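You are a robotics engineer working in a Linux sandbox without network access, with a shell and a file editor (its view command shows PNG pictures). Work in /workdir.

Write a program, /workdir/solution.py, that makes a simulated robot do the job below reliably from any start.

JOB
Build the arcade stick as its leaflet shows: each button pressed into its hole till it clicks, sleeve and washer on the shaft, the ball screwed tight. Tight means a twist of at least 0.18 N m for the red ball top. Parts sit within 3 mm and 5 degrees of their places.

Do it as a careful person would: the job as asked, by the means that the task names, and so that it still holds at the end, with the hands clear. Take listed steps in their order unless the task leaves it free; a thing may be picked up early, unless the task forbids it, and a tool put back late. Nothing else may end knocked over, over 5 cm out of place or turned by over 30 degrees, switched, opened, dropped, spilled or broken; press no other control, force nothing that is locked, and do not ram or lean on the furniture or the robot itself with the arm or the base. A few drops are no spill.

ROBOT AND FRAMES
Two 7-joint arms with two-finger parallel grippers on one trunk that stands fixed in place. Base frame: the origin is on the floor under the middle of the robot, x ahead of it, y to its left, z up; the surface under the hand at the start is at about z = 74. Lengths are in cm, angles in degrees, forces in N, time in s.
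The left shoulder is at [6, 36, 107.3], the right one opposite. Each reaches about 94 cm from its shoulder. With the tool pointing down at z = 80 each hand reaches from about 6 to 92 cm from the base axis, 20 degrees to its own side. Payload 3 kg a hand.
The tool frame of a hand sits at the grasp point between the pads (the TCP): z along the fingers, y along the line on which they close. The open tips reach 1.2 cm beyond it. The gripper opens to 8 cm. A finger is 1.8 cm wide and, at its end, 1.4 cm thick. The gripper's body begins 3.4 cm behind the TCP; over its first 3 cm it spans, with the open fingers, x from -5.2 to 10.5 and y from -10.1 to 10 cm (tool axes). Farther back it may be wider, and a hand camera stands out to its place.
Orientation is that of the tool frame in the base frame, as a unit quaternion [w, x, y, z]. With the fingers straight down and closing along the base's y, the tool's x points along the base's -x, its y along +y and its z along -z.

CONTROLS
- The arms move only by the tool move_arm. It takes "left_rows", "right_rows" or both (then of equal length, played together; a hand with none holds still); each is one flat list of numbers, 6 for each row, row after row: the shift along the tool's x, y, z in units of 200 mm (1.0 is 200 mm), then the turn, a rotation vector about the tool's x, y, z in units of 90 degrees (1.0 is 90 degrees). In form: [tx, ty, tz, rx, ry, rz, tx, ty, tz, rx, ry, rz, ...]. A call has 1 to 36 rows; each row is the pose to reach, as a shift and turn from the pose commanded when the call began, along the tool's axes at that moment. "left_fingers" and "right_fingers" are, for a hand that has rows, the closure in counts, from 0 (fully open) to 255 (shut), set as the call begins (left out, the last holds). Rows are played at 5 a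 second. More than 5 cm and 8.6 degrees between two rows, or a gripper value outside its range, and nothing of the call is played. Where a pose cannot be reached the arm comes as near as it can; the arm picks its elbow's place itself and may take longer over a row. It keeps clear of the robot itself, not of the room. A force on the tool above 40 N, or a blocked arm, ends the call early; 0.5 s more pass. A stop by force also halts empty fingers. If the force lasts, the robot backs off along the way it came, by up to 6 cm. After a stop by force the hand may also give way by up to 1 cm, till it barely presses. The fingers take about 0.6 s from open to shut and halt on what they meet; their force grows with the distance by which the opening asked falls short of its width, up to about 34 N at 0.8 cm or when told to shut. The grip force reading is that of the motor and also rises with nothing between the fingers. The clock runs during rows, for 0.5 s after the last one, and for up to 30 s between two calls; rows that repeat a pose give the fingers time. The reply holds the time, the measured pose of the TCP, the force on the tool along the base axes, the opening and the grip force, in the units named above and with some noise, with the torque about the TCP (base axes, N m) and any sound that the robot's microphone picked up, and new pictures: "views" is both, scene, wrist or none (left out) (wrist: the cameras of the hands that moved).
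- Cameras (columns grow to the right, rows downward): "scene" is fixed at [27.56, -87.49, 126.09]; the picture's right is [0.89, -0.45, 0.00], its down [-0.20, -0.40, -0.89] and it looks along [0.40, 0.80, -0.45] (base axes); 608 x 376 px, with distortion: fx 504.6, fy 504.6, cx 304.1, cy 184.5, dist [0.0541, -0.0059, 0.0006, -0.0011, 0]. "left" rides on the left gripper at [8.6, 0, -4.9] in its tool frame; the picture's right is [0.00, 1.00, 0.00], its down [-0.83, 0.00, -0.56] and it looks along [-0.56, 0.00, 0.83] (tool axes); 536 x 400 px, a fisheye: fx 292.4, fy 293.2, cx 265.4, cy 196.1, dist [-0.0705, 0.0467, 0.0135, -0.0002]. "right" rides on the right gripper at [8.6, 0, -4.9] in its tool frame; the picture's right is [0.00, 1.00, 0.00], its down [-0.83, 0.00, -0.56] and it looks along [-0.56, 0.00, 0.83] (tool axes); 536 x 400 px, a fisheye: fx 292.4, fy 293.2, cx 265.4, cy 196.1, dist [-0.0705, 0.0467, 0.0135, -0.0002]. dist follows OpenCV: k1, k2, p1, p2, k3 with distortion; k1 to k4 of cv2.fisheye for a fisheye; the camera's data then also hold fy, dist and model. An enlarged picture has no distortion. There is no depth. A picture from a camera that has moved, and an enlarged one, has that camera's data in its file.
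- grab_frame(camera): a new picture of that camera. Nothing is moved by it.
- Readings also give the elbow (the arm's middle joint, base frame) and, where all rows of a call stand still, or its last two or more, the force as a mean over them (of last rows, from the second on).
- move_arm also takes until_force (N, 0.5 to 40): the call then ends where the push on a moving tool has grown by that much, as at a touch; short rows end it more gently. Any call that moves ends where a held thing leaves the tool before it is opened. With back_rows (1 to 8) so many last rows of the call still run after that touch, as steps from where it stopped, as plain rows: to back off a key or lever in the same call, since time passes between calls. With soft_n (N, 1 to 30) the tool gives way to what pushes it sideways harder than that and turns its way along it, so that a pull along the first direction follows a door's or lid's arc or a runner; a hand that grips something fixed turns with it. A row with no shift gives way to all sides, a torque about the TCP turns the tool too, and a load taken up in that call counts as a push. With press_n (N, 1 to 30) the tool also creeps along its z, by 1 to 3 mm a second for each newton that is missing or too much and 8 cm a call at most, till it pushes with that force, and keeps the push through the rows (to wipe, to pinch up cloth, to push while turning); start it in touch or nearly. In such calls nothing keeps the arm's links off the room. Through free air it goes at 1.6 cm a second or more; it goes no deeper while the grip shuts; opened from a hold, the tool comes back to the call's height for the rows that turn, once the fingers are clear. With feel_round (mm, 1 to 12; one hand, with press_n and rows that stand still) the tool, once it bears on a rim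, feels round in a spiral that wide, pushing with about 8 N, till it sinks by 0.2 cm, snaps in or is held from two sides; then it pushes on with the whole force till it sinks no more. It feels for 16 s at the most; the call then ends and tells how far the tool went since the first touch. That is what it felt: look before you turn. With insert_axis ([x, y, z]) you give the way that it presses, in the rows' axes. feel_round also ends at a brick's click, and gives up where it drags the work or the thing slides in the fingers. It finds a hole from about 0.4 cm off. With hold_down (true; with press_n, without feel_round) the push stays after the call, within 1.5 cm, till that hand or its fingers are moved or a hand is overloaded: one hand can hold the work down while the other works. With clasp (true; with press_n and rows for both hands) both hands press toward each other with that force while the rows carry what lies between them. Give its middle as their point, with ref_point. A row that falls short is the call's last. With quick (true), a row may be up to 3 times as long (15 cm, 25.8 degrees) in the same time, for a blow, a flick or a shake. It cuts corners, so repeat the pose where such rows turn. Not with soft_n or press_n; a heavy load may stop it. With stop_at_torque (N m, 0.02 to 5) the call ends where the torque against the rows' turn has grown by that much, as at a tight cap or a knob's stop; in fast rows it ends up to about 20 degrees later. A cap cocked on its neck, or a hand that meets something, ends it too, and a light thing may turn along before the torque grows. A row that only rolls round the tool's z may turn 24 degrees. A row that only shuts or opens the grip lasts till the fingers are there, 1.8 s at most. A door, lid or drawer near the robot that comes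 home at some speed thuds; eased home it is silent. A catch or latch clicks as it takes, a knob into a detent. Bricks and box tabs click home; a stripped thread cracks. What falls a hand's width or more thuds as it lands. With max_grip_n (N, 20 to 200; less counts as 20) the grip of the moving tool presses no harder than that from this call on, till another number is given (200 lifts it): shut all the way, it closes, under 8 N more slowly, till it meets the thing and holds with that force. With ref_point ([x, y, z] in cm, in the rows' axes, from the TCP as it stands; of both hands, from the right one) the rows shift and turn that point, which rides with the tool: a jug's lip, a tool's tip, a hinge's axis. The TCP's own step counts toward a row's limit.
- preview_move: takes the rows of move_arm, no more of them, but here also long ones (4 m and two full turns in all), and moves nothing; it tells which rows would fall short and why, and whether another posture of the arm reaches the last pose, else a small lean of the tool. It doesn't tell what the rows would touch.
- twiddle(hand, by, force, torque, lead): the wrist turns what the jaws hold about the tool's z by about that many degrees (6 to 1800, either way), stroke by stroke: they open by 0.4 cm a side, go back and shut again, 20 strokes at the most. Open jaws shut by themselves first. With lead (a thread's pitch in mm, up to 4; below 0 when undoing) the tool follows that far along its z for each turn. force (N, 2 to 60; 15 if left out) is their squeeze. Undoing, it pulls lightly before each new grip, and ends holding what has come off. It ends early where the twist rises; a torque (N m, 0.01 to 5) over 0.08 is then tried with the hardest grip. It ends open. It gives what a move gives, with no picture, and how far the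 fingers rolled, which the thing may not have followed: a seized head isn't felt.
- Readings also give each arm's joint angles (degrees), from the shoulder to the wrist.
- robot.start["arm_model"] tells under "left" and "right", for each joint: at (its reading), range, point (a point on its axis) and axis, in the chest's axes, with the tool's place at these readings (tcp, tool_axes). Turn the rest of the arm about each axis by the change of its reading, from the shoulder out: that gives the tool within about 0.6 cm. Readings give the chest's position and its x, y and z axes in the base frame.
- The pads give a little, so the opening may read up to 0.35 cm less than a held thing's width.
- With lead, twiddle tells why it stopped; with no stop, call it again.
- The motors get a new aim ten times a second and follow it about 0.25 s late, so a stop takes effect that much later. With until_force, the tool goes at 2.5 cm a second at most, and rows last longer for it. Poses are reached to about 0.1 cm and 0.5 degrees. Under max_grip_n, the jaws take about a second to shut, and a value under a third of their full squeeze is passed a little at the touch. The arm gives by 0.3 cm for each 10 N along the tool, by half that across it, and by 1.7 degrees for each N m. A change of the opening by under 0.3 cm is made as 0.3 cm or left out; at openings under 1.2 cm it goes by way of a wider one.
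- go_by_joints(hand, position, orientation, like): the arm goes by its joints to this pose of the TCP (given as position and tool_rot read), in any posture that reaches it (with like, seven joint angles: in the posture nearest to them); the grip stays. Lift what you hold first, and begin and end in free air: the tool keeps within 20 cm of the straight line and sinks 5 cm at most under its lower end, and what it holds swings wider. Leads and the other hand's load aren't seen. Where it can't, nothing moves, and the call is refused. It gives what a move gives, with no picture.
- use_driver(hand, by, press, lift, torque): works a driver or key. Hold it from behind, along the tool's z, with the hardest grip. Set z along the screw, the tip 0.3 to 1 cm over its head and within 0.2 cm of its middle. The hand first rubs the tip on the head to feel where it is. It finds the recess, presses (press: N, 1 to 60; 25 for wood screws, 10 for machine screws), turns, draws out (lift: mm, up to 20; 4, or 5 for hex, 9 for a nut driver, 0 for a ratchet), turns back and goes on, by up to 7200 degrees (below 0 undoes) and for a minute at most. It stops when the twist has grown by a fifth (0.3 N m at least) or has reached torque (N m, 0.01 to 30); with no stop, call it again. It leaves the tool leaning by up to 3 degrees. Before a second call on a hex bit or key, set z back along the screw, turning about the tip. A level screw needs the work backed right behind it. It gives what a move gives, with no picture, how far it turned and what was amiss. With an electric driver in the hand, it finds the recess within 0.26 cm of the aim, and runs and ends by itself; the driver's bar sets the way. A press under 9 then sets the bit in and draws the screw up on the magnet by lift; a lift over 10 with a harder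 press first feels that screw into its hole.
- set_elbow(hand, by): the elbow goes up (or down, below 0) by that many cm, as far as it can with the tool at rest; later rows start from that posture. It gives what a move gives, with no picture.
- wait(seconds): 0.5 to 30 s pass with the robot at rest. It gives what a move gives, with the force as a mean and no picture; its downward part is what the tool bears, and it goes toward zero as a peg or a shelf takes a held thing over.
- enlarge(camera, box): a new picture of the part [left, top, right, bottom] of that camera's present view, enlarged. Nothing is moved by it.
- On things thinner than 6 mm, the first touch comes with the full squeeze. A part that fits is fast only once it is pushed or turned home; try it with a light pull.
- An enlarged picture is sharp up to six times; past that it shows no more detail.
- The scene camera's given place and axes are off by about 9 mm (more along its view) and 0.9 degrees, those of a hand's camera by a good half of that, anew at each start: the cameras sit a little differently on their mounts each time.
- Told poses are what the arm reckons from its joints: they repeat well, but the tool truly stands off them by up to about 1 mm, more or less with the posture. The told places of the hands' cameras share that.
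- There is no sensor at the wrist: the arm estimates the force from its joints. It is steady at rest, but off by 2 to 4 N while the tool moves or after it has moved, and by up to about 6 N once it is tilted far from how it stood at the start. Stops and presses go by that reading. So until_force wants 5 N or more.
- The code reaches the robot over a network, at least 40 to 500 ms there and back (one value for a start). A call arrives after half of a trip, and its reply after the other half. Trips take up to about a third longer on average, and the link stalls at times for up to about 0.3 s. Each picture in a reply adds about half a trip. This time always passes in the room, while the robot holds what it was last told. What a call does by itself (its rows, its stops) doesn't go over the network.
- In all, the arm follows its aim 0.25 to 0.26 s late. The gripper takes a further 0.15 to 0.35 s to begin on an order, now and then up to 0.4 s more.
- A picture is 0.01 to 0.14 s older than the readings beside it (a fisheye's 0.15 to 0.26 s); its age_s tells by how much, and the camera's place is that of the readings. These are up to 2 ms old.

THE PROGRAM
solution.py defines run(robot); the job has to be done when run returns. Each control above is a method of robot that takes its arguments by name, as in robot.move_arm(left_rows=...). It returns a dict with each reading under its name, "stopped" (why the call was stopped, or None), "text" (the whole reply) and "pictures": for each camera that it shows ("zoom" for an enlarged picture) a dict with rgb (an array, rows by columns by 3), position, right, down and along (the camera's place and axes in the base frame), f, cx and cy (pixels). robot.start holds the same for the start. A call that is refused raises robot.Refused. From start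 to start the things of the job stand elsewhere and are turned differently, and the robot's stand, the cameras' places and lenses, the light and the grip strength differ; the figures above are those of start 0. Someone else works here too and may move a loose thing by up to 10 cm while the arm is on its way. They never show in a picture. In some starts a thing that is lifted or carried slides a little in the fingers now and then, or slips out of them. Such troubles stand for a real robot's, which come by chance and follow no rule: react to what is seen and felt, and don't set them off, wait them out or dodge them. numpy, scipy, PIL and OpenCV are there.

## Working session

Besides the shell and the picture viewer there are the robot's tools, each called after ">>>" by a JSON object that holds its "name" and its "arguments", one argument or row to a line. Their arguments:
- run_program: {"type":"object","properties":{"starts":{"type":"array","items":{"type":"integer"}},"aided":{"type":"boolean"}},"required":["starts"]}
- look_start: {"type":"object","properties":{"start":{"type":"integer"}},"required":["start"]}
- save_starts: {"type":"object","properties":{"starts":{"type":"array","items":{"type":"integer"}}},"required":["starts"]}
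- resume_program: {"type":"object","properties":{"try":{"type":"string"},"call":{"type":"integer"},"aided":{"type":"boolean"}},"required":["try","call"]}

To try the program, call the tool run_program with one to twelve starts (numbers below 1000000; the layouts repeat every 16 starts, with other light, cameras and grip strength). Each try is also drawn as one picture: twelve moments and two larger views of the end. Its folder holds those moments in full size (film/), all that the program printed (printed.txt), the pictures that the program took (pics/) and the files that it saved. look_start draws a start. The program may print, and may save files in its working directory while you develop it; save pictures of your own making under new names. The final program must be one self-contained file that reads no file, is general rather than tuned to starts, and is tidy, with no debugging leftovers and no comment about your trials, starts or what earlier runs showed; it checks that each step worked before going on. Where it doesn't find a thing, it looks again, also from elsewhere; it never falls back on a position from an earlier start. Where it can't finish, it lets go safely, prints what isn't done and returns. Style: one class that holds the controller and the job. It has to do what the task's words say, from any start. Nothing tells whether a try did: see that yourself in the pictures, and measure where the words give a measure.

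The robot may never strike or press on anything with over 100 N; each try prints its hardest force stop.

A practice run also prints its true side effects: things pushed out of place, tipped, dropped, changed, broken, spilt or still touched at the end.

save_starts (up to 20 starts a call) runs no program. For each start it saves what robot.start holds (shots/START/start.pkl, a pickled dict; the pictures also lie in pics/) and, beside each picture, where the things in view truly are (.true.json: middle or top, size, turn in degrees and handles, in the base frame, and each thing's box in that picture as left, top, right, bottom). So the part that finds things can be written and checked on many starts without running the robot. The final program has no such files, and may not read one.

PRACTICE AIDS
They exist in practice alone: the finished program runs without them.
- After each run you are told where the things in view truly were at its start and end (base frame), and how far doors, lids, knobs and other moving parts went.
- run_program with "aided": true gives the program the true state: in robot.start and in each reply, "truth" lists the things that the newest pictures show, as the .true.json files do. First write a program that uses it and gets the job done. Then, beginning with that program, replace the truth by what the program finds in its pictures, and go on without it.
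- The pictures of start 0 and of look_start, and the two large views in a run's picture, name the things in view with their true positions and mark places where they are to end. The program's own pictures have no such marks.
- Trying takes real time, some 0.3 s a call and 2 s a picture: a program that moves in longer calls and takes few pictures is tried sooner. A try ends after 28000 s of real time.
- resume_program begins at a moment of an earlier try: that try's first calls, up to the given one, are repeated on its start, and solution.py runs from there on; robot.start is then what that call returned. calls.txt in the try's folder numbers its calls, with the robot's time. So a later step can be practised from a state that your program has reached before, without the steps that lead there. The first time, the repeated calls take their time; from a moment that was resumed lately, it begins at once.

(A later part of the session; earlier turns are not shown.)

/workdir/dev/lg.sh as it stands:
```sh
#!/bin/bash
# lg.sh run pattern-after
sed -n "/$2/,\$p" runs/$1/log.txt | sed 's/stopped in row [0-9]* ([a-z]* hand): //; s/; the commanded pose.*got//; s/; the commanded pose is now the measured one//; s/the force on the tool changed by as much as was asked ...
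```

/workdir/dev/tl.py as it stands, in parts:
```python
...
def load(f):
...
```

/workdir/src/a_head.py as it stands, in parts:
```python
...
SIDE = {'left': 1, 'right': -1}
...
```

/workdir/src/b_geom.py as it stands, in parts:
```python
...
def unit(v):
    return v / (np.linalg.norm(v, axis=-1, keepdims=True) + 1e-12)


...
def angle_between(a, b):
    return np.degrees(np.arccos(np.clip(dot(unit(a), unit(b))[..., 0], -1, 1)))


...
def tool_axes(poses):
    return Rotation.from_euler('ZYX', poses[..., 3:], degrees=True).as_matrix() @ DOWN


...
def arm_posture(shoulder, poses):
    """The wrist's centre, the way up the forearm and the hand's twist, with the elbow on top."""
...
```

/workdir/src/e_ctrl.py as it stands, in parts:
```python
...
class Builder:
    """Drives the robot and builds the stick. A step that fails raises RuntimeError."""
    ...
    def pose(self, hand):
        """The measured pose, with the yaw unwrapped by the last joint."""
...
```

>>> {"name": "run_program", "arguments": {
  "starts": [32,33,34,39,40,41,46,51,52,43,47,56],
  "aided": true
}}

```text
start 32: the program ran to its end; ended at 760 s after 414 calls; force stops 0; side effects: none; picture: runs/024_start32/film.png
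truly, at the start (base frame, cm): shaft sleeve middle [62.5, 23.0, 76.6], turned -110.0 degrees; red dust washer middle [71.5, 19.0, 76.5], turned -90.0 degrees; red arcade button middle [86.8, -39.3, 75.3], turned 64.0 degrees; yellow arcade button middle [77.7, -46.7, 75.3], turned 61.0 degrees; green arcade button middle [71.0, -38.3, 76.5], turned -115.0 degrees; blue arcade button middle [65.3, -43.7, 75.3], turned -11.0 degrees; orange arcade button middle [79.3, -28.6, 76.5], turned 168.0 degrees; purple arcade button middle [57.7, -3.6, 75.3], turned 56.0 degrees; white arcade button middle [56.4, 3.8, 75.3], turned -155.0 degrees; black arcade button middle [69.9, 29.6, 75.3], turned -160.0 degrees; red ball top middle [62.9, 17.7, 76.9], turned 47.0 degrees; arcade stick case middle [72.0, -9.0, 79.5], turned -90.0 degrees; arcade stick board middle [72.0, -9.0, 75.4], turned -90.0 degrees
truly, at the end (base frame, cm): shaft sleeve middle [70.8, -0.8, 81.6], turned -110.0 degrees; red dust washer middle [70.8, -0.8, 80.3], turned -74.0 degrees; red arcade button middle [72.4, -10.1, 79.7], turned 63.0 degrees; yellow arcade button middle [73.8, -14.3, 79.7], turned 71.0 degrees; green arcade button middle [73.4, -18.7, 79.7], turned -15.0 degrees; blue arcade button middle [67.6, -9.5, 79.7], turned -81.0 degrees; orange arcade button middle [69.0, -13.7, 79.7], turned -147.0 degrees; purple arcade button middle [68.6, -18.1, 79.7], turned 7.0 degrees; white arcade button middle [78.8, -12.9, 79.7], turned -143.0 degrees; black arcade button middle [78.8, -17.4, 79.7], turned 125.0 degrees; red ball top middle [70.8, -0.7, 84.6], turned 16.0 degrees
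The arcade stick is built.
t 760 cpu 64

start 33: the program ran to its end; ended at 791 s after 406 calls; force stops 0; side effects: none; picture: runs/024_start33/film.png
truly, at the start (base frame, cm): shaft sleeve middle [69.0, 23.7, 76.6], turned 162.0 degrees; red dust washer middle [61.5, 24.0, 76.5], turned -90.0 degrees; red arcade button middle [66.7, -24.9, 76.5], turned -77.0 degrees; yellow arcade button middle [63.1, -41.2, 75.3], turned -24.0 degrees; green arcade button middle [47.0, -36.9, 75.3], turned -1.0 degrees; blue arcade button middle [76.7, -27.9, 75.6], turned -77.0 degrees; orange arcade button middle [48.6, -27.3, 75.3], turned 99.0 degrees; purple arcade button middle [44.7, -4.3, 75.3], turned 98.0 degrees; white arcade button middle [47.8, 19.4, 75.3], turned 51.0 degrees; black arcade button middle [75.2, 30.8, 75.3], turned -26.0 degrees; red ball top middle [63.2, 32.2, 75.7], turned -103.0 degrees; arcade stick case middle [62.0, -4.0, 79.5], turned -90.0 degrees; arcade stick board middle [62.0, -4.0, 75.4], turned -90.0 degrees
truly, at the end (base frame, cm): shaft sleeve middle [60.7, 4.3, 81.6], turned 159.0 degrees; red dust washer middle [60.7, 4.3, 80.3], turned -90.0 degrees; red arcade button middle [62.4, -5.1, 79.7], turned -77.0 degrees; yellow arcade button middle [63.8, -9.3, 79.7], turned 36.0 degrees; green arcade button middle [63.4, -13.7, 79.7], turned -111.0 degrees; blue arcade button middle [57.6, -4.5, 79.7], turned -87.0 degrees; orange arcade button middle [59.0, -8.7, 79.7], turned 53.0 degrees; purple arcade button middle [58.6, -13.1, 79.7], turned 69.0 degrees; white arcade button middle [68.8, -7.8, 79.7], turned 53.0 degrees; black arcade button middle [68.8, -12.3, 79.7], turned -146.0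 degrees; red ball top middle [60.7, 4.3, 84.6], turned -128.0 degrees
The arcade stick is built.
t 791 cpu 66

start 34: the program ran to its end; ended at 598 s after 312 calls; force stops 0; side effects: stick purple is still touched; picture: runs/024_start34/film.png
truly, at the start (base frame, cm): shaft sleeve middle [56.8, 9.6, 76.6], turned 95.0 degrees; red dust washer middle [66.5, 19.0, 76.5], turned -90.0 degrees; red arcade button middle [83.7, -34.3, 75.3], turned -89.0 degrees; yellow arcade button middle [68.2, -31.9, 76.5], turned -39.0 degrees; green arcade button middle [73.3, -45.1, 75.3], turned -38.0 degrees; blue arcade button middle [81.1, -40.9, 75.3], turned -164.0 degrees; orange arcade button middle [63.8, -46.4, 75.3], turned -9.0 degrees; purple arcade button middle [48.9, -39.4, 75.3], turned 127.0 degrees; white arcade button middle [50.1, 23.6, 75.3], turned -8.0 degrees; black arcade button middle [70.2, 13.3, 76.5], turned -117.0 degrees; red ball top middle [76.6, 26.8, 75.7], turned 121.0 degrees; arcade stick case middle [67.0, -9.0, 79.5], turned -90.0 degrees; arcade stick board middle [67.0, -9.0, 75.4], turned -90.0 degrees
truly, at the end (base frame, cm): shaft sleeve middle [56.8, 9.6, 76.6], turned 95.0 degrees; red arcade button middle [67.4, -10.2, 79.7], turned -89.0 degrees; yellow arcade button middle [68.8, -14.4, 79.7], turned -38.0 degrees; green arcade button middle [68.4, -18.8, 79.7], turned -67.0 degrees; blue arcade button middle [62.6, -9.6, 79.7], turned -169.0 degrees; orange arcade button middle [64.0, -13.8, 79.7], turned -108.0 degrees; purple arcade button middle [48.9, -39.4, 90.3], turned 127.0 degrees; white arcade button middle [73.8, -13.0, 79.7], turned -101.0 degrees; black arcade button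 middle [73.8, -17.5, 79.7], turned -117.0 degrees; red ball top middle [76.6, 26.8, 75.7], turned 121.0 degrees; arcade stick case middle [67.0, -9.0, 79.5], turned -90.0 degrees; arcade stick board middle [67.0, -9.0, 75.4], turned -90.0 degrees
purple button: the right hand finds no way there
purple button: the right hand finds no way there
purple button: the right hand finds no way there
purple button: the right hand finds no way there
purple button: the right hand finds no way there
purple button: the right hand finds no way there
purple button: the right hand finds no way there
purple button: the right hand finds no way there
Stopped: the purple button could not be fitted.
Withdrawing: the right hand finds no way there.
Withdrawing: the right hand finds no way there.
Withdrawing: the right hand finds no way there.
Not done: purple button, sleeve, washer, ball.
t 598 cpu 73

start 39: the program ran to its end; ended at 839 s after 386 calls; force stops 0; side effects: none; picture: runs/024_start39/film.png
truly, at the start (base frame, cm): shaft sleeve middle [64.6, 38.0, 76.6], turned 11.0 degrees; red dust washer middle [61.5, 34.0, 76.5], turned -90.0 degrees; red arcade button middle [50.9, -24.5, 76.5], turned 175.0 degrees; yellow arcade button middle [48.1, -18.6, 75.3], turned 147.0 degrees; green arcade button middle [54.4, -15.1, 76.5], turned 55.0 degrees; blue arcade button middle [55.4, -29.9, 75.3], turned 46.0 degrees; orange arcade button middle [61.4, -30.4, 75.6], turned 145.0 degrees; purple arcade button middle [70.6, -15.9, 76.5], turned -14.0 degrees; white arcade button middle [68.3, 43.0, 75.3], turned -47.0 degrees; black arcade button middle [76.2, 36.6, 75.3], turned 125.0 degrees; red ball top middle [66.2, 25.7, 76.9], turned 101.0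 degrees; arcade stick case middle [62.0, 6.0, 79.5], turned -90.0 degrees; arcade stick board middle [62.0, 6.0, 75.4], turned -90.0 degrees; arcade stick leaflet middle [88.7, 6.3, 87.3], turned -96.0 degrees
truly, at the end (base frame, cm): shaft sleeve middle [60.7, 14.3, 81.6], turned 12.0 degrees; red dust washer middle [60.8, 14.3, 80.3], turned -89.0 degrees; red arcade button middle [62.4, 4.9, 79.7], turned -154.0 degrees; yellow arcade button middle [63.8, 0.7, 79.7], turned 108.0 degrees; green arcade button middle [63.4, -3.7, 79.7], turned 56.0 degrees; blue arcade button middle [57.6, 5.5, 79.7], turned 96.0 degrees; orange arcade button middle [59.0, 1.3, 79.7], turned -118.0 degrees; purple arcade button middle [58.6, -3.1, 79.7], turned 47.0 degrees; white arcade button middle [68.8, 2.2, 79.7], turned -47.0 degrees; black arcade button middle [68.8, -2.3, 79.7], turned 65.0 degrees; red ball top middle [60.7, 14.3, 84.6], turned 82.0 degrees
The arcade stick is built.
t 839 cpu 61

start 40: the program ran to its end; ended at 941 s after 493 calls; force stops 0; side effects: none; picture: runs/024_start40/film.png
truly, at the start (base frame, cm): shaft sleeve middle [82.4, 33.6, 76.6], turned -96.0 degrees; red dust washer middle [76.5, 34.0, 76.5], turned -90.0 degrees; red arcade button middle [91.8, -20.0, 75.6], turned 91.0 degrees; yellow arcade button middle [91.1, -29.0, 75.6], turned 43.0 degrees; green arcade button middle [60.3, -21.7, 75.3], turned -113.0 degrees; blue arcade button middle [74.8, -15.8, 76.5], turned -17.0 degrees; orange arcade button middle [65.8, -29.7, 75.6], turned 172.0 degrees; purple arcade button middle [69.3, -18.6, 76.5], turned -180.0 degrees; white arcade button middle [62.1, 35.1, 75.3], turned -16.0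 degrees; black arcade button middle [64.0, 17.6, 75.3], turned -67.0 degrees; red ball top middle [55.5, 22.8, 75.7], turned 43.0 degrees; arcade stick case middle [77.0, 6.0, 79.5], turned -90.0 degrees; arcade stick board middle [77.0, 6.0, 75.4], turned -90.0 degrees
truly, at the end (base frame, cm): shaft sleeve middle [75.7, 14.3, 81.6], turned -96.0 degrees; red dust washer middle [75.6, 14.3, 80.3], turned -91.0 degrees; red arcade button middle [77.4, 4.9, 79.7], turned 89.0 degrees; yellow arcade button middle [78.8, 0.7, 79.7], turned 104.0 degrees; green arcade button middle [78.4, -3.7, 79.7], turned -92.0 degrees; blue arcade button middle [72.6, 5.5, 79.7], turned -67.0 degrees; orange arcade button middle [74.0, 1.3, 79.7], turned -176.0 degrees; purple arcade button middle [73.6, -3.1, 79.7], turned -179.0 degrees; white arcade button middle [83.8, 2.1, 79.7], turned -55.0 degrees; black arcade button middle [83.8, -2.4, 79.7], turned -16.0 degrees; red ball top middle [75.7, 14.3, 84.6], turned -53.0 degrees
The arcade stick is built.
t 941 cpu 71

start 41: the program ran to its end; ended at 250 s after 157 calls; force stops 0; side effects: stick red is still touched; picture: runs/024_start41/film.png
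truly, at the start (base frame, cm): shaft sleeve middle [67.8, 28.3, 76.6], turned -120.0 degrees; red dust washer middle [66.5, 24.0, 76.5], turned -90.0 degrees; red arcade button middle [53.3, -32.3, 75.6], turned 97.0 degrees; yellow arcade button middle [61.6, -38.6, 75.3], turned 58.0 degrees; green arcade button middle [67.9, -41.2, 75.3], turned 134.0 degrees; blue arcade button middle [58.0, -23.4, 76.5], turned -17.0 degrees; orange arcade button middle [75.5, -23.8, 76.5], turned 109.0 degrees; purple arcade button middle [74.9, -42.8, 75.3], turned 50.0 degrees; white arcade button middle [71.3, 15.0, 76.5], turned -39.0 degrees; black arcade button middle [73.2, 33.5, 75.3], turned 39.0 degrees; red ball top middle [60.3, 32.1, 75.7], turned 146.0 degrees; arcade stick case middle [67.0, -4.0, 79.5], turned -90.0 degrees; arcade stick board middle [67.0, -4.0, 75.4], turned -90.0 degrees
truly, at the end (base frame, cm): shaft sleeve middle [67.8, 28.3, 76.6], turned -120.0 degrees; red arcade button middle [53.4, -32.3, 90.6], turned 97.0 degrees; yellow arcade button middle [61.6, -38.6, 75.3], turned 58.0 degrees; green arcade button middle [67.9, -41.2, 75.3], turned 134.0 degrees; blue arcade button middle [58.0, -23.4, 76.5], turned -17.0 degrees; orange arcade button middle [75.5, -23.8, 76.5], turned 109.0 degrees; purple arcade button middle [74.9, -42.8, 75.3], turned 50.0 degrees; white arcade button middle [73.8, -8.0, 79.7], turned -39.0 degrees; black arcade button middle [73.8, -12.5, 79.7], turned -173.0 degrees; red ball top middle [60.3, 32.1, 75.7], turned 146.0 degrees; arcade stick case middle [67.0, -4.0, 79.5], turned -90.0 degrees; arcade stick board middle [67.0, -4.0, 75.4], turned -90.0 degrees
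red button: the right hand finds no way there
red button: the right hand finds no way there
red button: the right hand finds no way there
red button: the right hand finds no way there
red button: the right hand finds no way there
red button: the right hand finds no way there
red button: the right hand finds no way there
red button: the right hand finds no way there
Stopped: the red button could not be fitted.
Withdrawing: the right hand finds no way there.
Withdrawing: the right hand finds no way there.
Withdrawing: the right hand finds no way there.
Not done: red button, yellow button, green button, blue button, orange button, purple button, sleeve, washer, ball.
t 250 cpu 49

start 46: the program ran to its end; ended at 756 s after 435 calls; force stops 0; side effects: none; picture: runs/024_start46/film.png
truly, at the start (base frame, cm): shaft sleeve middle [79.9, 25.6, 76.6], turned -173.0 degrees; red dust washer middle [71.5, 29.0, 76.5], turned -90.0 degrees; red arcade button middle [58.4, -27.0, 75.6], turned -96.0 degrees; yellow arcade button middle [66.0, -30.1, 76.5], turned -163.0 degrees; green arcade button middle [81.0, -29.9, 76.5], turned -54.0 degrees; blue arcade button middle [68.1, -36.7, 75.3], turned -68.0 degrees; orange arcade button middle [64.5, -21.5, 76.5], turned 20.0 degrees; purple arcade button middle [74.5, -34.5, 75.3], turned 124.0 degrees; white arcade button middle [80.9, 20.3, 76.5], turned -2.0 degrees; black arcade button middle [56.8, 27.5, 75.3], turned 95.0 degrees; red ball top middle [81.8, 41.3, 75.7], turned -22.0 degrees; arcade stick case middle [72.0, 1.0, 79.5], turned -90.0 degrees; arcade stick board middle [72.0, 1.0, 75.4], turned -90.0 degrees
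truly, at the end (base frame, cm): shaft sleeve middle [70.8, 9.3, 81.6], turned -176.0 degrees; red dust washer middle [70.7, 9.2, 80.3], turned -90.0 degrees; red arcade button middle [72.4, -0.1, 79.7], turned 168.0 degrees; yellow arcade button middle [73.8, -4.3, 79.7], turned -123.0 degrees; green arcade button middle [73.4, -8.7, 79.7], turned -113.0 degrees; blue arcade button middle [67.6, 0.5, 79.7], turned -108.0 degrees; orange arcade button middle [69.0, -3.7, 79.7], turned -55.0 degrees; purple arcade button middle [68.6, -8.1, 79.7], turned 163.0 degrees; white arcade button middle [78.8, -2.9, 79.7], turned 47.0 degrees; black arcade button middle [78.8, -7.4, 79.7], turned 81.0 degrees; red ball top middle [70.8, 9.3, 84.6], turned 56.0 degrees
black button: it has been moved
ball: it slipped out of the fingers
The arcade stick is built.
t 756 cpu 70

start 51: the program ran to its end; ended at 906 s after 478 calls; force stops 0; side effects: none; picture: runs/024_start51/film.png
truly, at the start (base frame, cm): shaft sleeve middle [66.2, 40.4, 74.6], turned -180.0 degrees; red dust washer middle [71.5, 34.0, 76.5], turned -90.0 degrees; red arcade button middle [57.6, -19.9, 75.3], turned -46.0 degrees; yellow arcade button middle [85.3, 6.5, 75.3], turned 102.0 degrees; green arcade button middle [85.4, -9.8, 75.3], turned -23.0 degrees; blue arcade button middle [65.1, -30.2, 75.6], turned -3.0 degrees; orange arcade button middle [70.3, -16.8, 76.5], turned -5.0 degrees; purple arcade button middle [58.9, -26.2, 75.3], turned 158.0 degrees; white arcade button middle [81.6, 43.6, 75.3], turned -140.0 degrees; black arcade button middle [68.3, 43.4, 75.3], turned -143.0 degrees; red ball top middle [53.3, 27.5, 75.7], turned -91.0 degrees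; arcade stick case middle [72.0, 6.0, 79.5], turned -90.0 degrees; arcade stick board middle [72.0, 6.0, 75.4], turned -90.0 degrees; arcade stick leaflet middle [99.8, 6.1, 87.3], turned -90.0 degrees
truly, at the end (base frame, cm): shaft sleeve middle [70.7, 14.2, 81.6], turned 56.0 degrees; red dust washer middle [70.8, 14.2, 80.3], turned -89.0 degrees; red arcade button middle [72.4, 4.8, 79.7], turned -46.0 degrees; yellow arcade button middle [73.8, 0.6, 79.7], turned 162.0 degrees; green arcade button middle [73.4, -3.8, 79.7], turned -100.0 degrees; blue arcade button middle [67.6, 5.4, 79.7], turned 57.0 degrees; orange arcade button middle [69.0, 1.2, 79.7], turned 65.0 degrees; purple arcade button middle [68.6, -3.2, 79.7], turned -171.0 degrees; white arcade button middle [78.8, 2.1, 79.7], turned 112.0 degrees; black arcade button middle [78.8, -2.4, 79.7], turned 117.0 degrees; red ball top middle [70.7, 14.2, 84.6], turned 63.0 degrees
white button: the move was stopped: stopped in row 9 (left hand): the held thing left the tool; the commanded pose is now the measured one
it slipped out of the fingers
The arcade stick is built.
t 906 cpu 74

start 52: the program ran to its end; ended at 887 s after 467 calls; force stops 0; side effects: none; picture: runs/024_start52/film.png
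truly, at the start (base frame, cm): shaft sleeve middle [74.9, 9.1, 75.4], turned 30.0 degrees; red dust washer middle [61.5, 24.0, 76.5], turned -90.0 degrees; red arcade button middle [48.5, -32.2, 75.3], turned 16.0 degrees; yellow arcade button middle [67.3, -29.5, 76.5], turned -153.0 degrees; green arcade button middle [59.7, -40.7, 75.3], turned 6.0 degrees; blue arcade button middle [77.6, -35.2, 75.3], turned 98.0 degrees; orange arcade button middle [70.7, -39.9, 75.6], turned 167.0 degrees; purple arcade button middle [53.9, -40.9, 75.3], turned 133.0 degrees; white arcade button middle [45.2, 16.1, 75.3], turned 99.0 degrees; black arcade button middle [55.8, 18.9, 76.5], turned -150.0 degrees; red ball top middle [69.7, 23.9, 76.9], turned 60.0 degrees; arcade stick case middle [62.0, -4.0, 79.5], turned -90.0 degrees; arcade stick board middle [62.0, -4.0, 75.4], turned -90.0 degrees; arcade stick leaflet middle [91.3, -5.0, 87.3], turned -90.0 degrees
truly, at the end (base frame, cm): shaft sleeve middle [60.7, 4.3, 81.6], turned 26.0 degrees; red dust washer middle [60.6, 4.3, 80.3], turned -75.0 degrees; red arcade button middle [62.4, -5.1, 79.7], turned 15.0 degrees; yellow arcade button middle [63.8, -9.2, 79.7], turned -152.0 degrees; green arcade button middle [63.4, -13.7, 79.7], turned 6.0 degrees; blue arcade button middle [57.5, -4.5, 79.7], turned 99.0 degrees; orange arcade button middle [59.0, -8.7, 79.7], turned -130.0 degrees; purple arcade button middle [58.6, -13.1, 79.7], turned -166.0 degrees; white arcade button middle [68.8, -7.8, 79.7], turned 99.0 degrees; black arcade button middle [68.8, -12.3, 79.7], turned -149.0 degrees; red ball top middle [60.7, 4.3, 84.6], turned 25.0 degrees
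orange button: the move was stopped: stopped in row 7 (right hand): the held thing left the tool; the commanded pose is now the measured one
it slipped out of the fingers
washer: the move was stopped: stopped in row 7 (left hand): the held thing left the tool; the commanded pose is now the measured one
it slipped out of the fingers
ball: it is no longer where it was
The arcade stick is built.
t 886 cpu 76

start 43: the program ran to its end; ended at 692 s after 386 calls; force stops 0; side effects: none; picture: runs/024_start43/film.png
truly, at the start (base frame, cm): shaft sleeve middle [59.5, 25.4, 75.4], turned -88.0 degrees; red dust washer middle [71.5, 34.0, 76.5], turned -90.0 degrees; red arcade button middle [66.7, -20.4, 76.5], turned -143.0 degrees; yellow arcade button middle [88.5, -23.3, 75.3], turned 14.0 degrees; green arcade button middle [77.8, -15.7, 76.5], turned 158.0 degrees; blue arcade button middle [80.2, -22.2, 76.5], turned 140.0 degrees; orange arcade button middle [79.9, -32.0, 75.3], turned 159.0 degrees; purple arcade button middle [66.9, -31.5, 75.3], turned -178.0 degrees; white arcade button middle [57.8, 33.3, 75.3], turned -96.0 degrees; black arcade button middle [87.5, 31.9, 75.3], turned 132.0 degrees; red ball top middle [82.1, 32.3, 76.9], turned 78.0 degrees; arcade stick case middle [72.0, 6.0, 79.5], turned -90.0 degrees; arcade stick board middle [72.0, 6.0, 75.4], turned -90.0 degrees
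truly, at the end (base frame, cm): shaft sleeve middle [70.8, 14.3, 81.6], turned -86.0 degrees; red dust washer middle [70.9, 14.3, 80.3], turned -89.0 degrees; red arcade button middle [72.4, 4.9, 79.7], turned -143.0 degrees; yellow arcade button middle [73.8, 0.7, 79.7], turned -26.0 degrees; green arcade button middle [73.4, -3.7, 79.7], turned 98.0 degrees; blue arcade button middle [67.6, 5.4, 79.7], turned 100.0 degrees; orange arcade button middle [69.0, 1.2, 79.7], turned -80.0 degrees; purple arcade button middle [68.6, -3.2, 79.7], turned -177.0 degrees; white arcade button middle [78.8, 2.1, 79.7], turned -96.0 degrees; black arcade button middle [78.8, -2.4, 79.7], turned 92.0 degrees; red ball top middle [70.8, 14.3, 84.6], turned 49.0 degrees
The arcade stick is built.
t 692 cpu 63

start 47: the program ran to its end; ended at 749 s after 407 calls; force stops 0; side effects: none; picture: runs/024_start47/film.png
truly, at the start (base frame, cm): shaft sleeve middle [85.0, 40.2, 75.4], turned -47.0 degrees; red dust washer middle [71.5, 34.0, 76.5], turned -90.0 degrees; red arcade button middle [63.5, -15.1, 76.5], turned -122.0 degrees; yellow arcade button middle [78.6, -19.5, 76.5], turned 28.0 degrees; green arcade button middle [86.0, -26.8, 75.3], turned 106.0 degrees; blue arcade button middle [65.3, -28.6, 75.3], turned -147.0 degrees; orange arcade button middle [56.8, 13.3, 75.3], turned 104.0 degrees; purple arcade button middle [56.7, -17.6, 75.3], turned -23.0 degrees; white arcade button middle [60.8, 33.9, 76.5], turned 153.0 degrees; black arcade button middle [73.4, 25.0, 76.5], turned 28.0 degrees; red ball top middle [58.2, 26.5, 75.7], turned -26.0 degrees; arcade stick case middle [72.0, 6.0, 79.5], turned -90.0 degrees;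 arcade stick board middle [72.0, 6.0, 75.4], turned -90.0 degrees
truly, at the end (base frame, cm): shaft sleeve middle [70.7, 14.3, 81.6], turned -53.0 degrees; red dust washer middle [70.7, 14.3, 80.3], turned -91.0 degrees; red arcade button middle [72.4, 4.9, 79.7], turned -122.0 degrees; yellow arcade button middle [73.8, 0.7, 79.7], turned 28.0 degrees; green arcade button middle [73.4, -3.7, 79.7], turned 7.0 degrees; blue arcade button middle [67.6, 5.5, 79.7], turned 156.0 degrees; orange arcade button middle [69.0, 1.3, 79.7], turned -126.0 degrees; purple arcade button middle [68.6, -3.1, 79.7], turned -63.0 degrees; white arcade button middle [78.8, 2.1, 79.7], turned 94.0 degrees; black arcade button middle [78.8, -2.4, 79.7], turned 27.0 degrees; red ball top middle [70.7, 14.3, 84.6], turned -45.0 degrees
The arcade stick is built.
t 749 cpu 65

start 56: the program ran to its end; ended at 910 s after 460 calls; force stops 0; side effects: none; picture: runs/024_start56/film.png
truly, at the start (base frame, cm): shaft sleeve middle [82.4, 33.6, 76.6], turned -96.0 degrees; red dust washer middle [76.5, 34.0, 76.5], turned -90.0 degrees; red arcade button middle [91.8, -20.0, 75.6], turned 91.0 degrees; yellow arcade button middle [91.1, -29.0, 75.6], turned 43.0 degrees; green arcade button middle [60.3, -21.7, 75.3], turned -113.0 degrees; blue arcade button middle [74.8, -15.8, 76.5], turned -17.0 degrees; orange arcade button middle [65.8, -29.7, 75.6], turned 172.0 degrees; purple arcade button middle [69.3, -18.6, 76.5], turned -180.0 degrees; white arcade button middle [62.1, 35.1, 75.3], turned -16.0 degrees; black arcade button middle [64.0, 17.6, 75.3], turned -67.0 degrees; red ball top middle [55.5, 22.8, 75.7], turned 43.0 degrees; arcade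 stick case middle [77.0, 6.0, 79.5], turned -90.0 degrees; arcade stick board middle [77.0, 6.0, 75.4], turned -90.0 degrees
truly, at the end (base frame, cm): shaft sleeve middle [75.6, 14.3, 81.6], turned -98.0 degrees; red dust washer middle [75.6, 14.4, 80.3], turned -91.0 degrees; red arcade button middle [77.3, 4.9, 79.7], turned 89.0 degrees; yellow arcade button middle [78.8, 0.7, 79.7], turned 104.0 degrees; green arcade button middle [78.4, -3.7, 79.7], turned -72.0 degrees; blue arcade button middle [72.5, 5.5, 79.7], turned -67.0 degrees; orange arcade button middle [74.0, 1.3, 79.7], turned -96.0 degrees; purple arcade button middle [73.6, -3.1, 79.7], turned -129.0 degrees; white arcade button middle [83.7, 2.2, 79.7], turned -55.0 degrees; black arcade button middle [83.8, -2.3, 79.7], turned -16.0 degrees; red ball top middle [75.6, 14.3, 84.6], turned -50.0 degrees
The arcade stick is built.
t 910 cpu 67
```

```bash
cd /workdir; dev/lg.sh 024_start34 "======= orange" 12 260; echo; dev/lg.sh 024_start41 "======= black" 12 260; grep -c preview: runs/024_*/log.txt | tr '\n' ' '; python3 - <<'EOF'
exec(open('/workdir/dev/tl.py').read())
for r in ('024_start34','024_start41'):
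    f=sorted(glob.glob('runs/%s/p*.pkl'%r))[-1]; d,b,v=load(f); print(f,b.pose('right'),d['now']['right_joint angles'], d['now']['right_elbow'])
EOF
```

```text
564 #299 p85 fit ======= orange button cpu 50
569 #303 p87 identify purple button [ 48.95 -39.38  75.43] share 0.71 score 64 tilt 180 hd -6 ERR [0.05 0.02 0.13] tilt 180/180
579 #306 p88 has_moved False
583 #307 p88 lower right goal [ 48.57 -39.38  76.57   0.   -35.     0.  ] short -0.04 F [ 1.8 -1.5 -0.6]
587 #309 p88 pick right [ 48.5  -39.37  79.53  -0.27 -35.02  -0.27] purple button sure True c [ 0.31 -0.    1.12] a [0.57 0.   0.82] w 2.81 ERR [-0.01  0.02  0.13] tilt 180/180
587 #309 p88 mount False
587 #309 set_down raised RuntimeError('the right hand finds no way there')
590 #310 p88 mount False
590 #310 set_down raised RuntimeError('the right hand finds no way there')
594 #311 p88 mount False
594 #311 set_down raised RuntimeError('the right hand finds no way there')
598 #312 p88 mount False

210 #138 p43 fit ======= black button cpu 27
225 #145 p45 identify red button [ 53.23 -32.28  75.5 ] share 0.83 score 83 tilt 83 hd -172 ERR [-0.07  0.02 -0.1 ] tilt 83/83
   preview: right hand would fall short: row 25 (row 25: joint 5 at its end (1 is at the shoulder); short by 2.7 cm and 0.0 degrees; no clear posture reaches the last pose 
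   preview: right hand would fall short: row 26 (row 26: joint 5 at its end (1 is at the shoulder); short by 2.6 cm and 0.0 degrees; no clear posture reaches the last pose 
   preview: right hand would fall short: row 27 (row 27: joint 5 at its end (1 is at the shoulder); short by 2.7 cm and 0.0 degrees; no clear posture reaches the last pose 
234 #151 p46 has_moved False
237 #152 p46 lower right goal [ 52.22 -32.43  76.12   8.16 -35.     0.  ] short 0.03 F [2.4 1.3 2.4]
240 #154 p46 pick right [ 52.2  -32.46  79.13   8.29 -35.02   0.03] red button sure True c [-0.48 -0.    1.13] a [ 0.74  0.   -0.67] w 3.15 ERR [-0.07 -0.01 -0.12] tilt 83/83
240 #154 p46 mount False
240 #154 set_down raised RuntimeError('the right hand finds no way there')
244 #155 p46 mount False
244 #155 set_down raised RuntimeError('the right hand finds no way there')
runs/024_start32/log.txt:0 runs/024_start33/log.txt:0 runs/024_start34/log.txt:0 runs/024_start39/log.txt:0 runs/024_start40/log.txt:0 runs/024_start41/log.txt:3 runs/024_start43/log.txt:0 runs/024_start46/log.txt:0 runs/024_start47/log.txt:0 runs/024_start51/log.txt:0 runs/024_start52/log.txt:0 runs/024_start56/log.txt:0 runs/024_start34/p088_has_moved_z.pkl [ 48.62 -39.43  79.78   0.35 -35.02  -0.35] [73.0, 40.4, -61.8, 149.5, 142.9, 31.9, -113.1] [19.78, -15.7, 128.9]
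runs/024_start41/p046_has_moved_z.pkl [ 52.18 -32.43  79.31   8.29 -35.02   0.03] [26.5, 22.6, -17.9, 137.1, 161.3, 14.6, -156.7] [24.48, -29.6, 133.49]
```

```bash
cd /workdir && python3 - <<'EOF'
exec(open('/workdir/dev/tl.py').read())
st=pickle.load(open('shots/22/start.pkl','rb')); print(st['arm_model']['right']['range'])
rows=[]
for f in sorted(glob.glob('runs/02[14]_*/p*_[wz].pkl')):
    if 'scan' in f: continue
    d=pickle.load(open(f,'rb')); h=d['hand']; b=Builder.__new__(Builder); b.now=d['now']; b.shoulder=d['state']['shoulder']
    p=b.pose(h); w,fo,tw=arm_posture(b.shoulder[h],p[None]); al=tool_axes(p)[:,2]
    out=unit((p[:3]-b.shoulder[h])*(1,1,0)); side=np.cross(Z,out)
    bend=np.degrees(np.arcsin(np.cross(-fo[0],al)@side)); 
    rows.append((f[5:22],h,*d['now'][h+'_joint angles'],bend,angle_between(-fo[0],al),tw[0]*SIDE[h],np.linalg.norm(w[0]-b.shoulder[h])))
A=np.array([r[2:] for r in rows]); print(len(A)); print(np.percentile(A,[0,1,10,50,90,99,100],axis=0).round(0))
seen=set()
for r in rows:
    k=tuple(np.round(np.array(r[2:])/8))
    if (abs(r[6])>75 or r[9]<12) and k not in seen: seen.add(k); print(r[0],r[1],np.array(r[2:]).round(0))
EOF
```

```text
[[-164.0, 164.0], [-99.0, 99.0], [-164.0, 164.0], [6.0, 174.0], [-164.0, 164.0], [-33.0, 179.0], [-209.0, 119.0]]
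1487
[[-117.  -81.  -62.   39. -161.  -23. -178.  -37.    4. -188.   34.]
 [ -41.   -1.  -30.   51.  -54.   -2. -165.  -11.   12. -175.   38.]
 [ -16.   23.   -7.   61.  -36.   28. -126.   24.   28. -138.   45.]
 [  13.   40.   12.   95.  -11.   47.  -31.   44.   46.  -40.   60.]
 [  34.   58.   36.  129.   20.   64.   70.   60.   63.   73.   69.]
 [  54.   69.   57.  143.   68.   85.   89.   70.   83.   93.   70.]
 [  91.   83.  143.  150.  161.  103.   97.   86.   99.  100.   71.]]
021_start19/p078_ left [ 45.  28. -33. 118. -50.  -2.  71.  -5.  12.  54.  49.]
021_start19/p079_ left [ 53.  40. -42. 117. -49. -11.  78. -10.  15.  62.  50.]
021_start19/p097_ right [ -12.   37.   39.  118.   65.   41. -136.   -3.   58. -134.   50.]
021_start19/p113_ left [  23.   27.  -14.  123.   78.   69. -146.    2.   64. -139.   47.]
021_start19/p121_ right [ -29.   59.   46.  122.  -89.  -22.    6.  -21.   46. -139.   44.]
021_start19/p122_ left [ 24.  35.  21. 121. -83.  49. -39.   5.  40. -50.  48.]
021_start19/p129_ right [ -17.   33.   49.  128.  103.   26. -157.  -21.   46. -139.   44.]
021_start19/p130_ left [ -24.   53.   47.  131.  -30.    2.  -53.   -1.   28. -119.   46.]
021_start19/p133_ left [ 21.  23.  12. 136. -22.   8.  13.   7.   7.  -5.  42.]
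021_start19/p137_ left [   7.   42.   14.  127.  -64.  -21.   11.  -11.   21. -107.   45.]
021_start20/p064_ right [-25.  24.  48. 138.  -6.  -3. -28.  -2.  12. -61.  42.]
021_start20/p065_ right [-11.  34.  34. 135.  -7. -11. -30.  -9.  15. -70.  44.]
021_start21/p058_ right [  -6.   54.   43.  120.  -22.    2.  -48.    0.   25. -106.   51.]
021_start21/p061_ right [ -1.  50.  39. 120. -19.   4. -48.   3.  22. -98.  51.]
021_start21/p104_ right [ -66.   83.   64.  138.  -72.    9.  -36.  -18.   52. -142.   40.]
021_start26/p043_ right [ 18.  24.   2. 120. -35.  10.  43.   7.   9.  30.  49.]
021_start26/p044_ right [ 26.  34.  -7. 117. -41.   2.  51.  -1.   6.  33.  50.]
021_start26/p098_ left [ 57.  34.  -8. 140.  15. -23.   6. -19.  20.  54.  41.]
021_start28/p072_ right [ -15.   48.   45.  137.  -18.   -6.  -55.   -5.   26. -118.   44.]
021_start28/p075_ right [ -1.  24.  26. 129.   1.  -2. -21.  -2.   8. -35.  46.]
021_start28/p076_ right [  4.  35.  21. 127.  -0. -11. -22. -11.  14. -35.  47.]
021_start29/p102_ left [ 21.  21. -20. 137.   6.   9.  17.   9.  10.  34.  42.]
024_start33/p107_ left [ 24.  24. -18. 135.   1.   9.  28.   9.  11.  42.  43.]
024_start34/p038_ left [ 48.  24.  -6. 130.  65.  26.  63.   9.  23.  77.  44.]
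024_start34/p039_ left [ 35.  29.   0. 129. 104.  41.  28. -15.  42.  40.  44.]
024_start34/p088_ right [  73.   40.  -62.  150.  143.   32. -113.  -15.   16. -166.   38.]
024_start39/p071_ right [-22.  36.  15. 118.  58.  51.  37.  11.  57.  39.  50.]
024_start39/p072_ right [  1.  27.  30. 127. -24.  -1.  -2.  -2.   8. -38.  46.]
024_start39/p073_ right [ 12.  36.  18. 124. -25.  -9.  -1.  -9.  12. -37.  47.]
024_start40/p029_ left [   7.   29.  -11.  131.  -44.    2. -117.   -1.    7. -134.   43.]
024_start40/p047_ right [ -9.  42.  34. 119.  76.  32.  35.  -9.  50.  41.  50.]
024_start40/p058_ right [ -5.  40.  31. 119.  80.  33.  33. -10.  49.  41.  49.]
024_start40/p081_ right [  3.  54.  27.  93. -20.   9. -17.   8.  14. -52.  61.]
024_start40/p082_ right [ 23.  40.  10. 125. -17. -13.  -3. -13.  15. -29.  47.]
024_start40/p114_ left [ -12.   46.   43.  123.   26.    8.  -98.    3.   30. -116.   50.]
024_start40/p121_ right [ -13.   51.   44.  118.  -20.   12.  -54.    8.   26. -102.   51.]
024_start40/p122_ left [ -32.   32.   47.  130.   81.   34. -146.  -13.   53. -138.   44.]
024_start41/p038_ left [ 39.  24.   2. 131.  61.  24.  64.   9.  24.  75.  43.]
024_start41/p039_ left [ 24.  29.   8. 130.  92.  41.  29. -11.  45.  40.  44.]
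024_start41/p046_ right [  26.   23.  -18.  137.  161.   15. -157.  -13.   13. -162.   42.]
024_start46/p037_ left [ -4.  26.  16. 143.  19.  -9. -31. -10.  10. -12.  38.]
024_start46/p042_ left [-16.  27.  22. 141.  32.  -7. -50.  -8.  10. -30.  38.]
024_start46/p049_ right [ -18.   28.   26.  138. -161.   42.  -20.  -37.   38.  -11.   41.]
024_start46/p116_ left [ 50.  33. -16. 127. 128.  40.  28. -23.  35.  35.  46.]
024_start47/p104_ left [ 31.  20. -16. 143.  20.   4.  -3.   3.   4.  20.  38.]
024_start51/p091_ left [ 39.  28. -29. 119. -51.  -9.  62. -11.  13.  18.  48.]
024_start51/p092_ left [ 47.  40. -38. 118. -45. -19.  64. -16.  17.  29.  49.]
024_start51/p114_ left [-46.  21.  47. 148. -14.  10. -49.  10.  15. -81.  36.]
024_start51/p119_ left [ -8.  46.  36. 125. -54.  -1.  -7.  -3.  17. -91.  46.]
024_start51/p120_ right [   5.   25.   26.  128.  107.   37. -152.  -21.   46. -139.   44.]
024_start52/p074_ right [ -53.   54.   52.  124.   -6.    7.  -74.    1.   33. -118.   50.]
024_start52/p077_ right [ 14.  22.  31. 140.  53.  12.  71.   5.  21.  76.  40.]
024_start52/p078_ right [ -9.  34.  46. 136.  98.  22.  18. -17.  43.  36.  40.]
024_start52/p079_ right [-25.  24.  46. 137. -23.  -2. -12.  -2.  11. -57.  42.]
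024_start52/p080_ right [ -8.  32.  27. 134. -23. -11. -14. -10.  15. -65.  43.]
024_start56/p029_ left [   4.   29.   -8.  130.  -52.    2. -111.   -2.    7. -135.   43.]
024_start56/p047_ right [-18.  47.  45. 120.  69.  24.  38. -10.  49.  42.  49.]
024_start56/p081_ right [ -1.  55.  31.  92. -30.  11.  -9.   8.  14. -51.  60.]
024_start56/p108_ left [ -10.   51.   43.  120.    8.    7.  -81.    3.   29. -113.   52.]
024_start56/p114_ right [-107.  -45.  135.  118.  100.   50. -125.    0.   26. -111.   49.]
```

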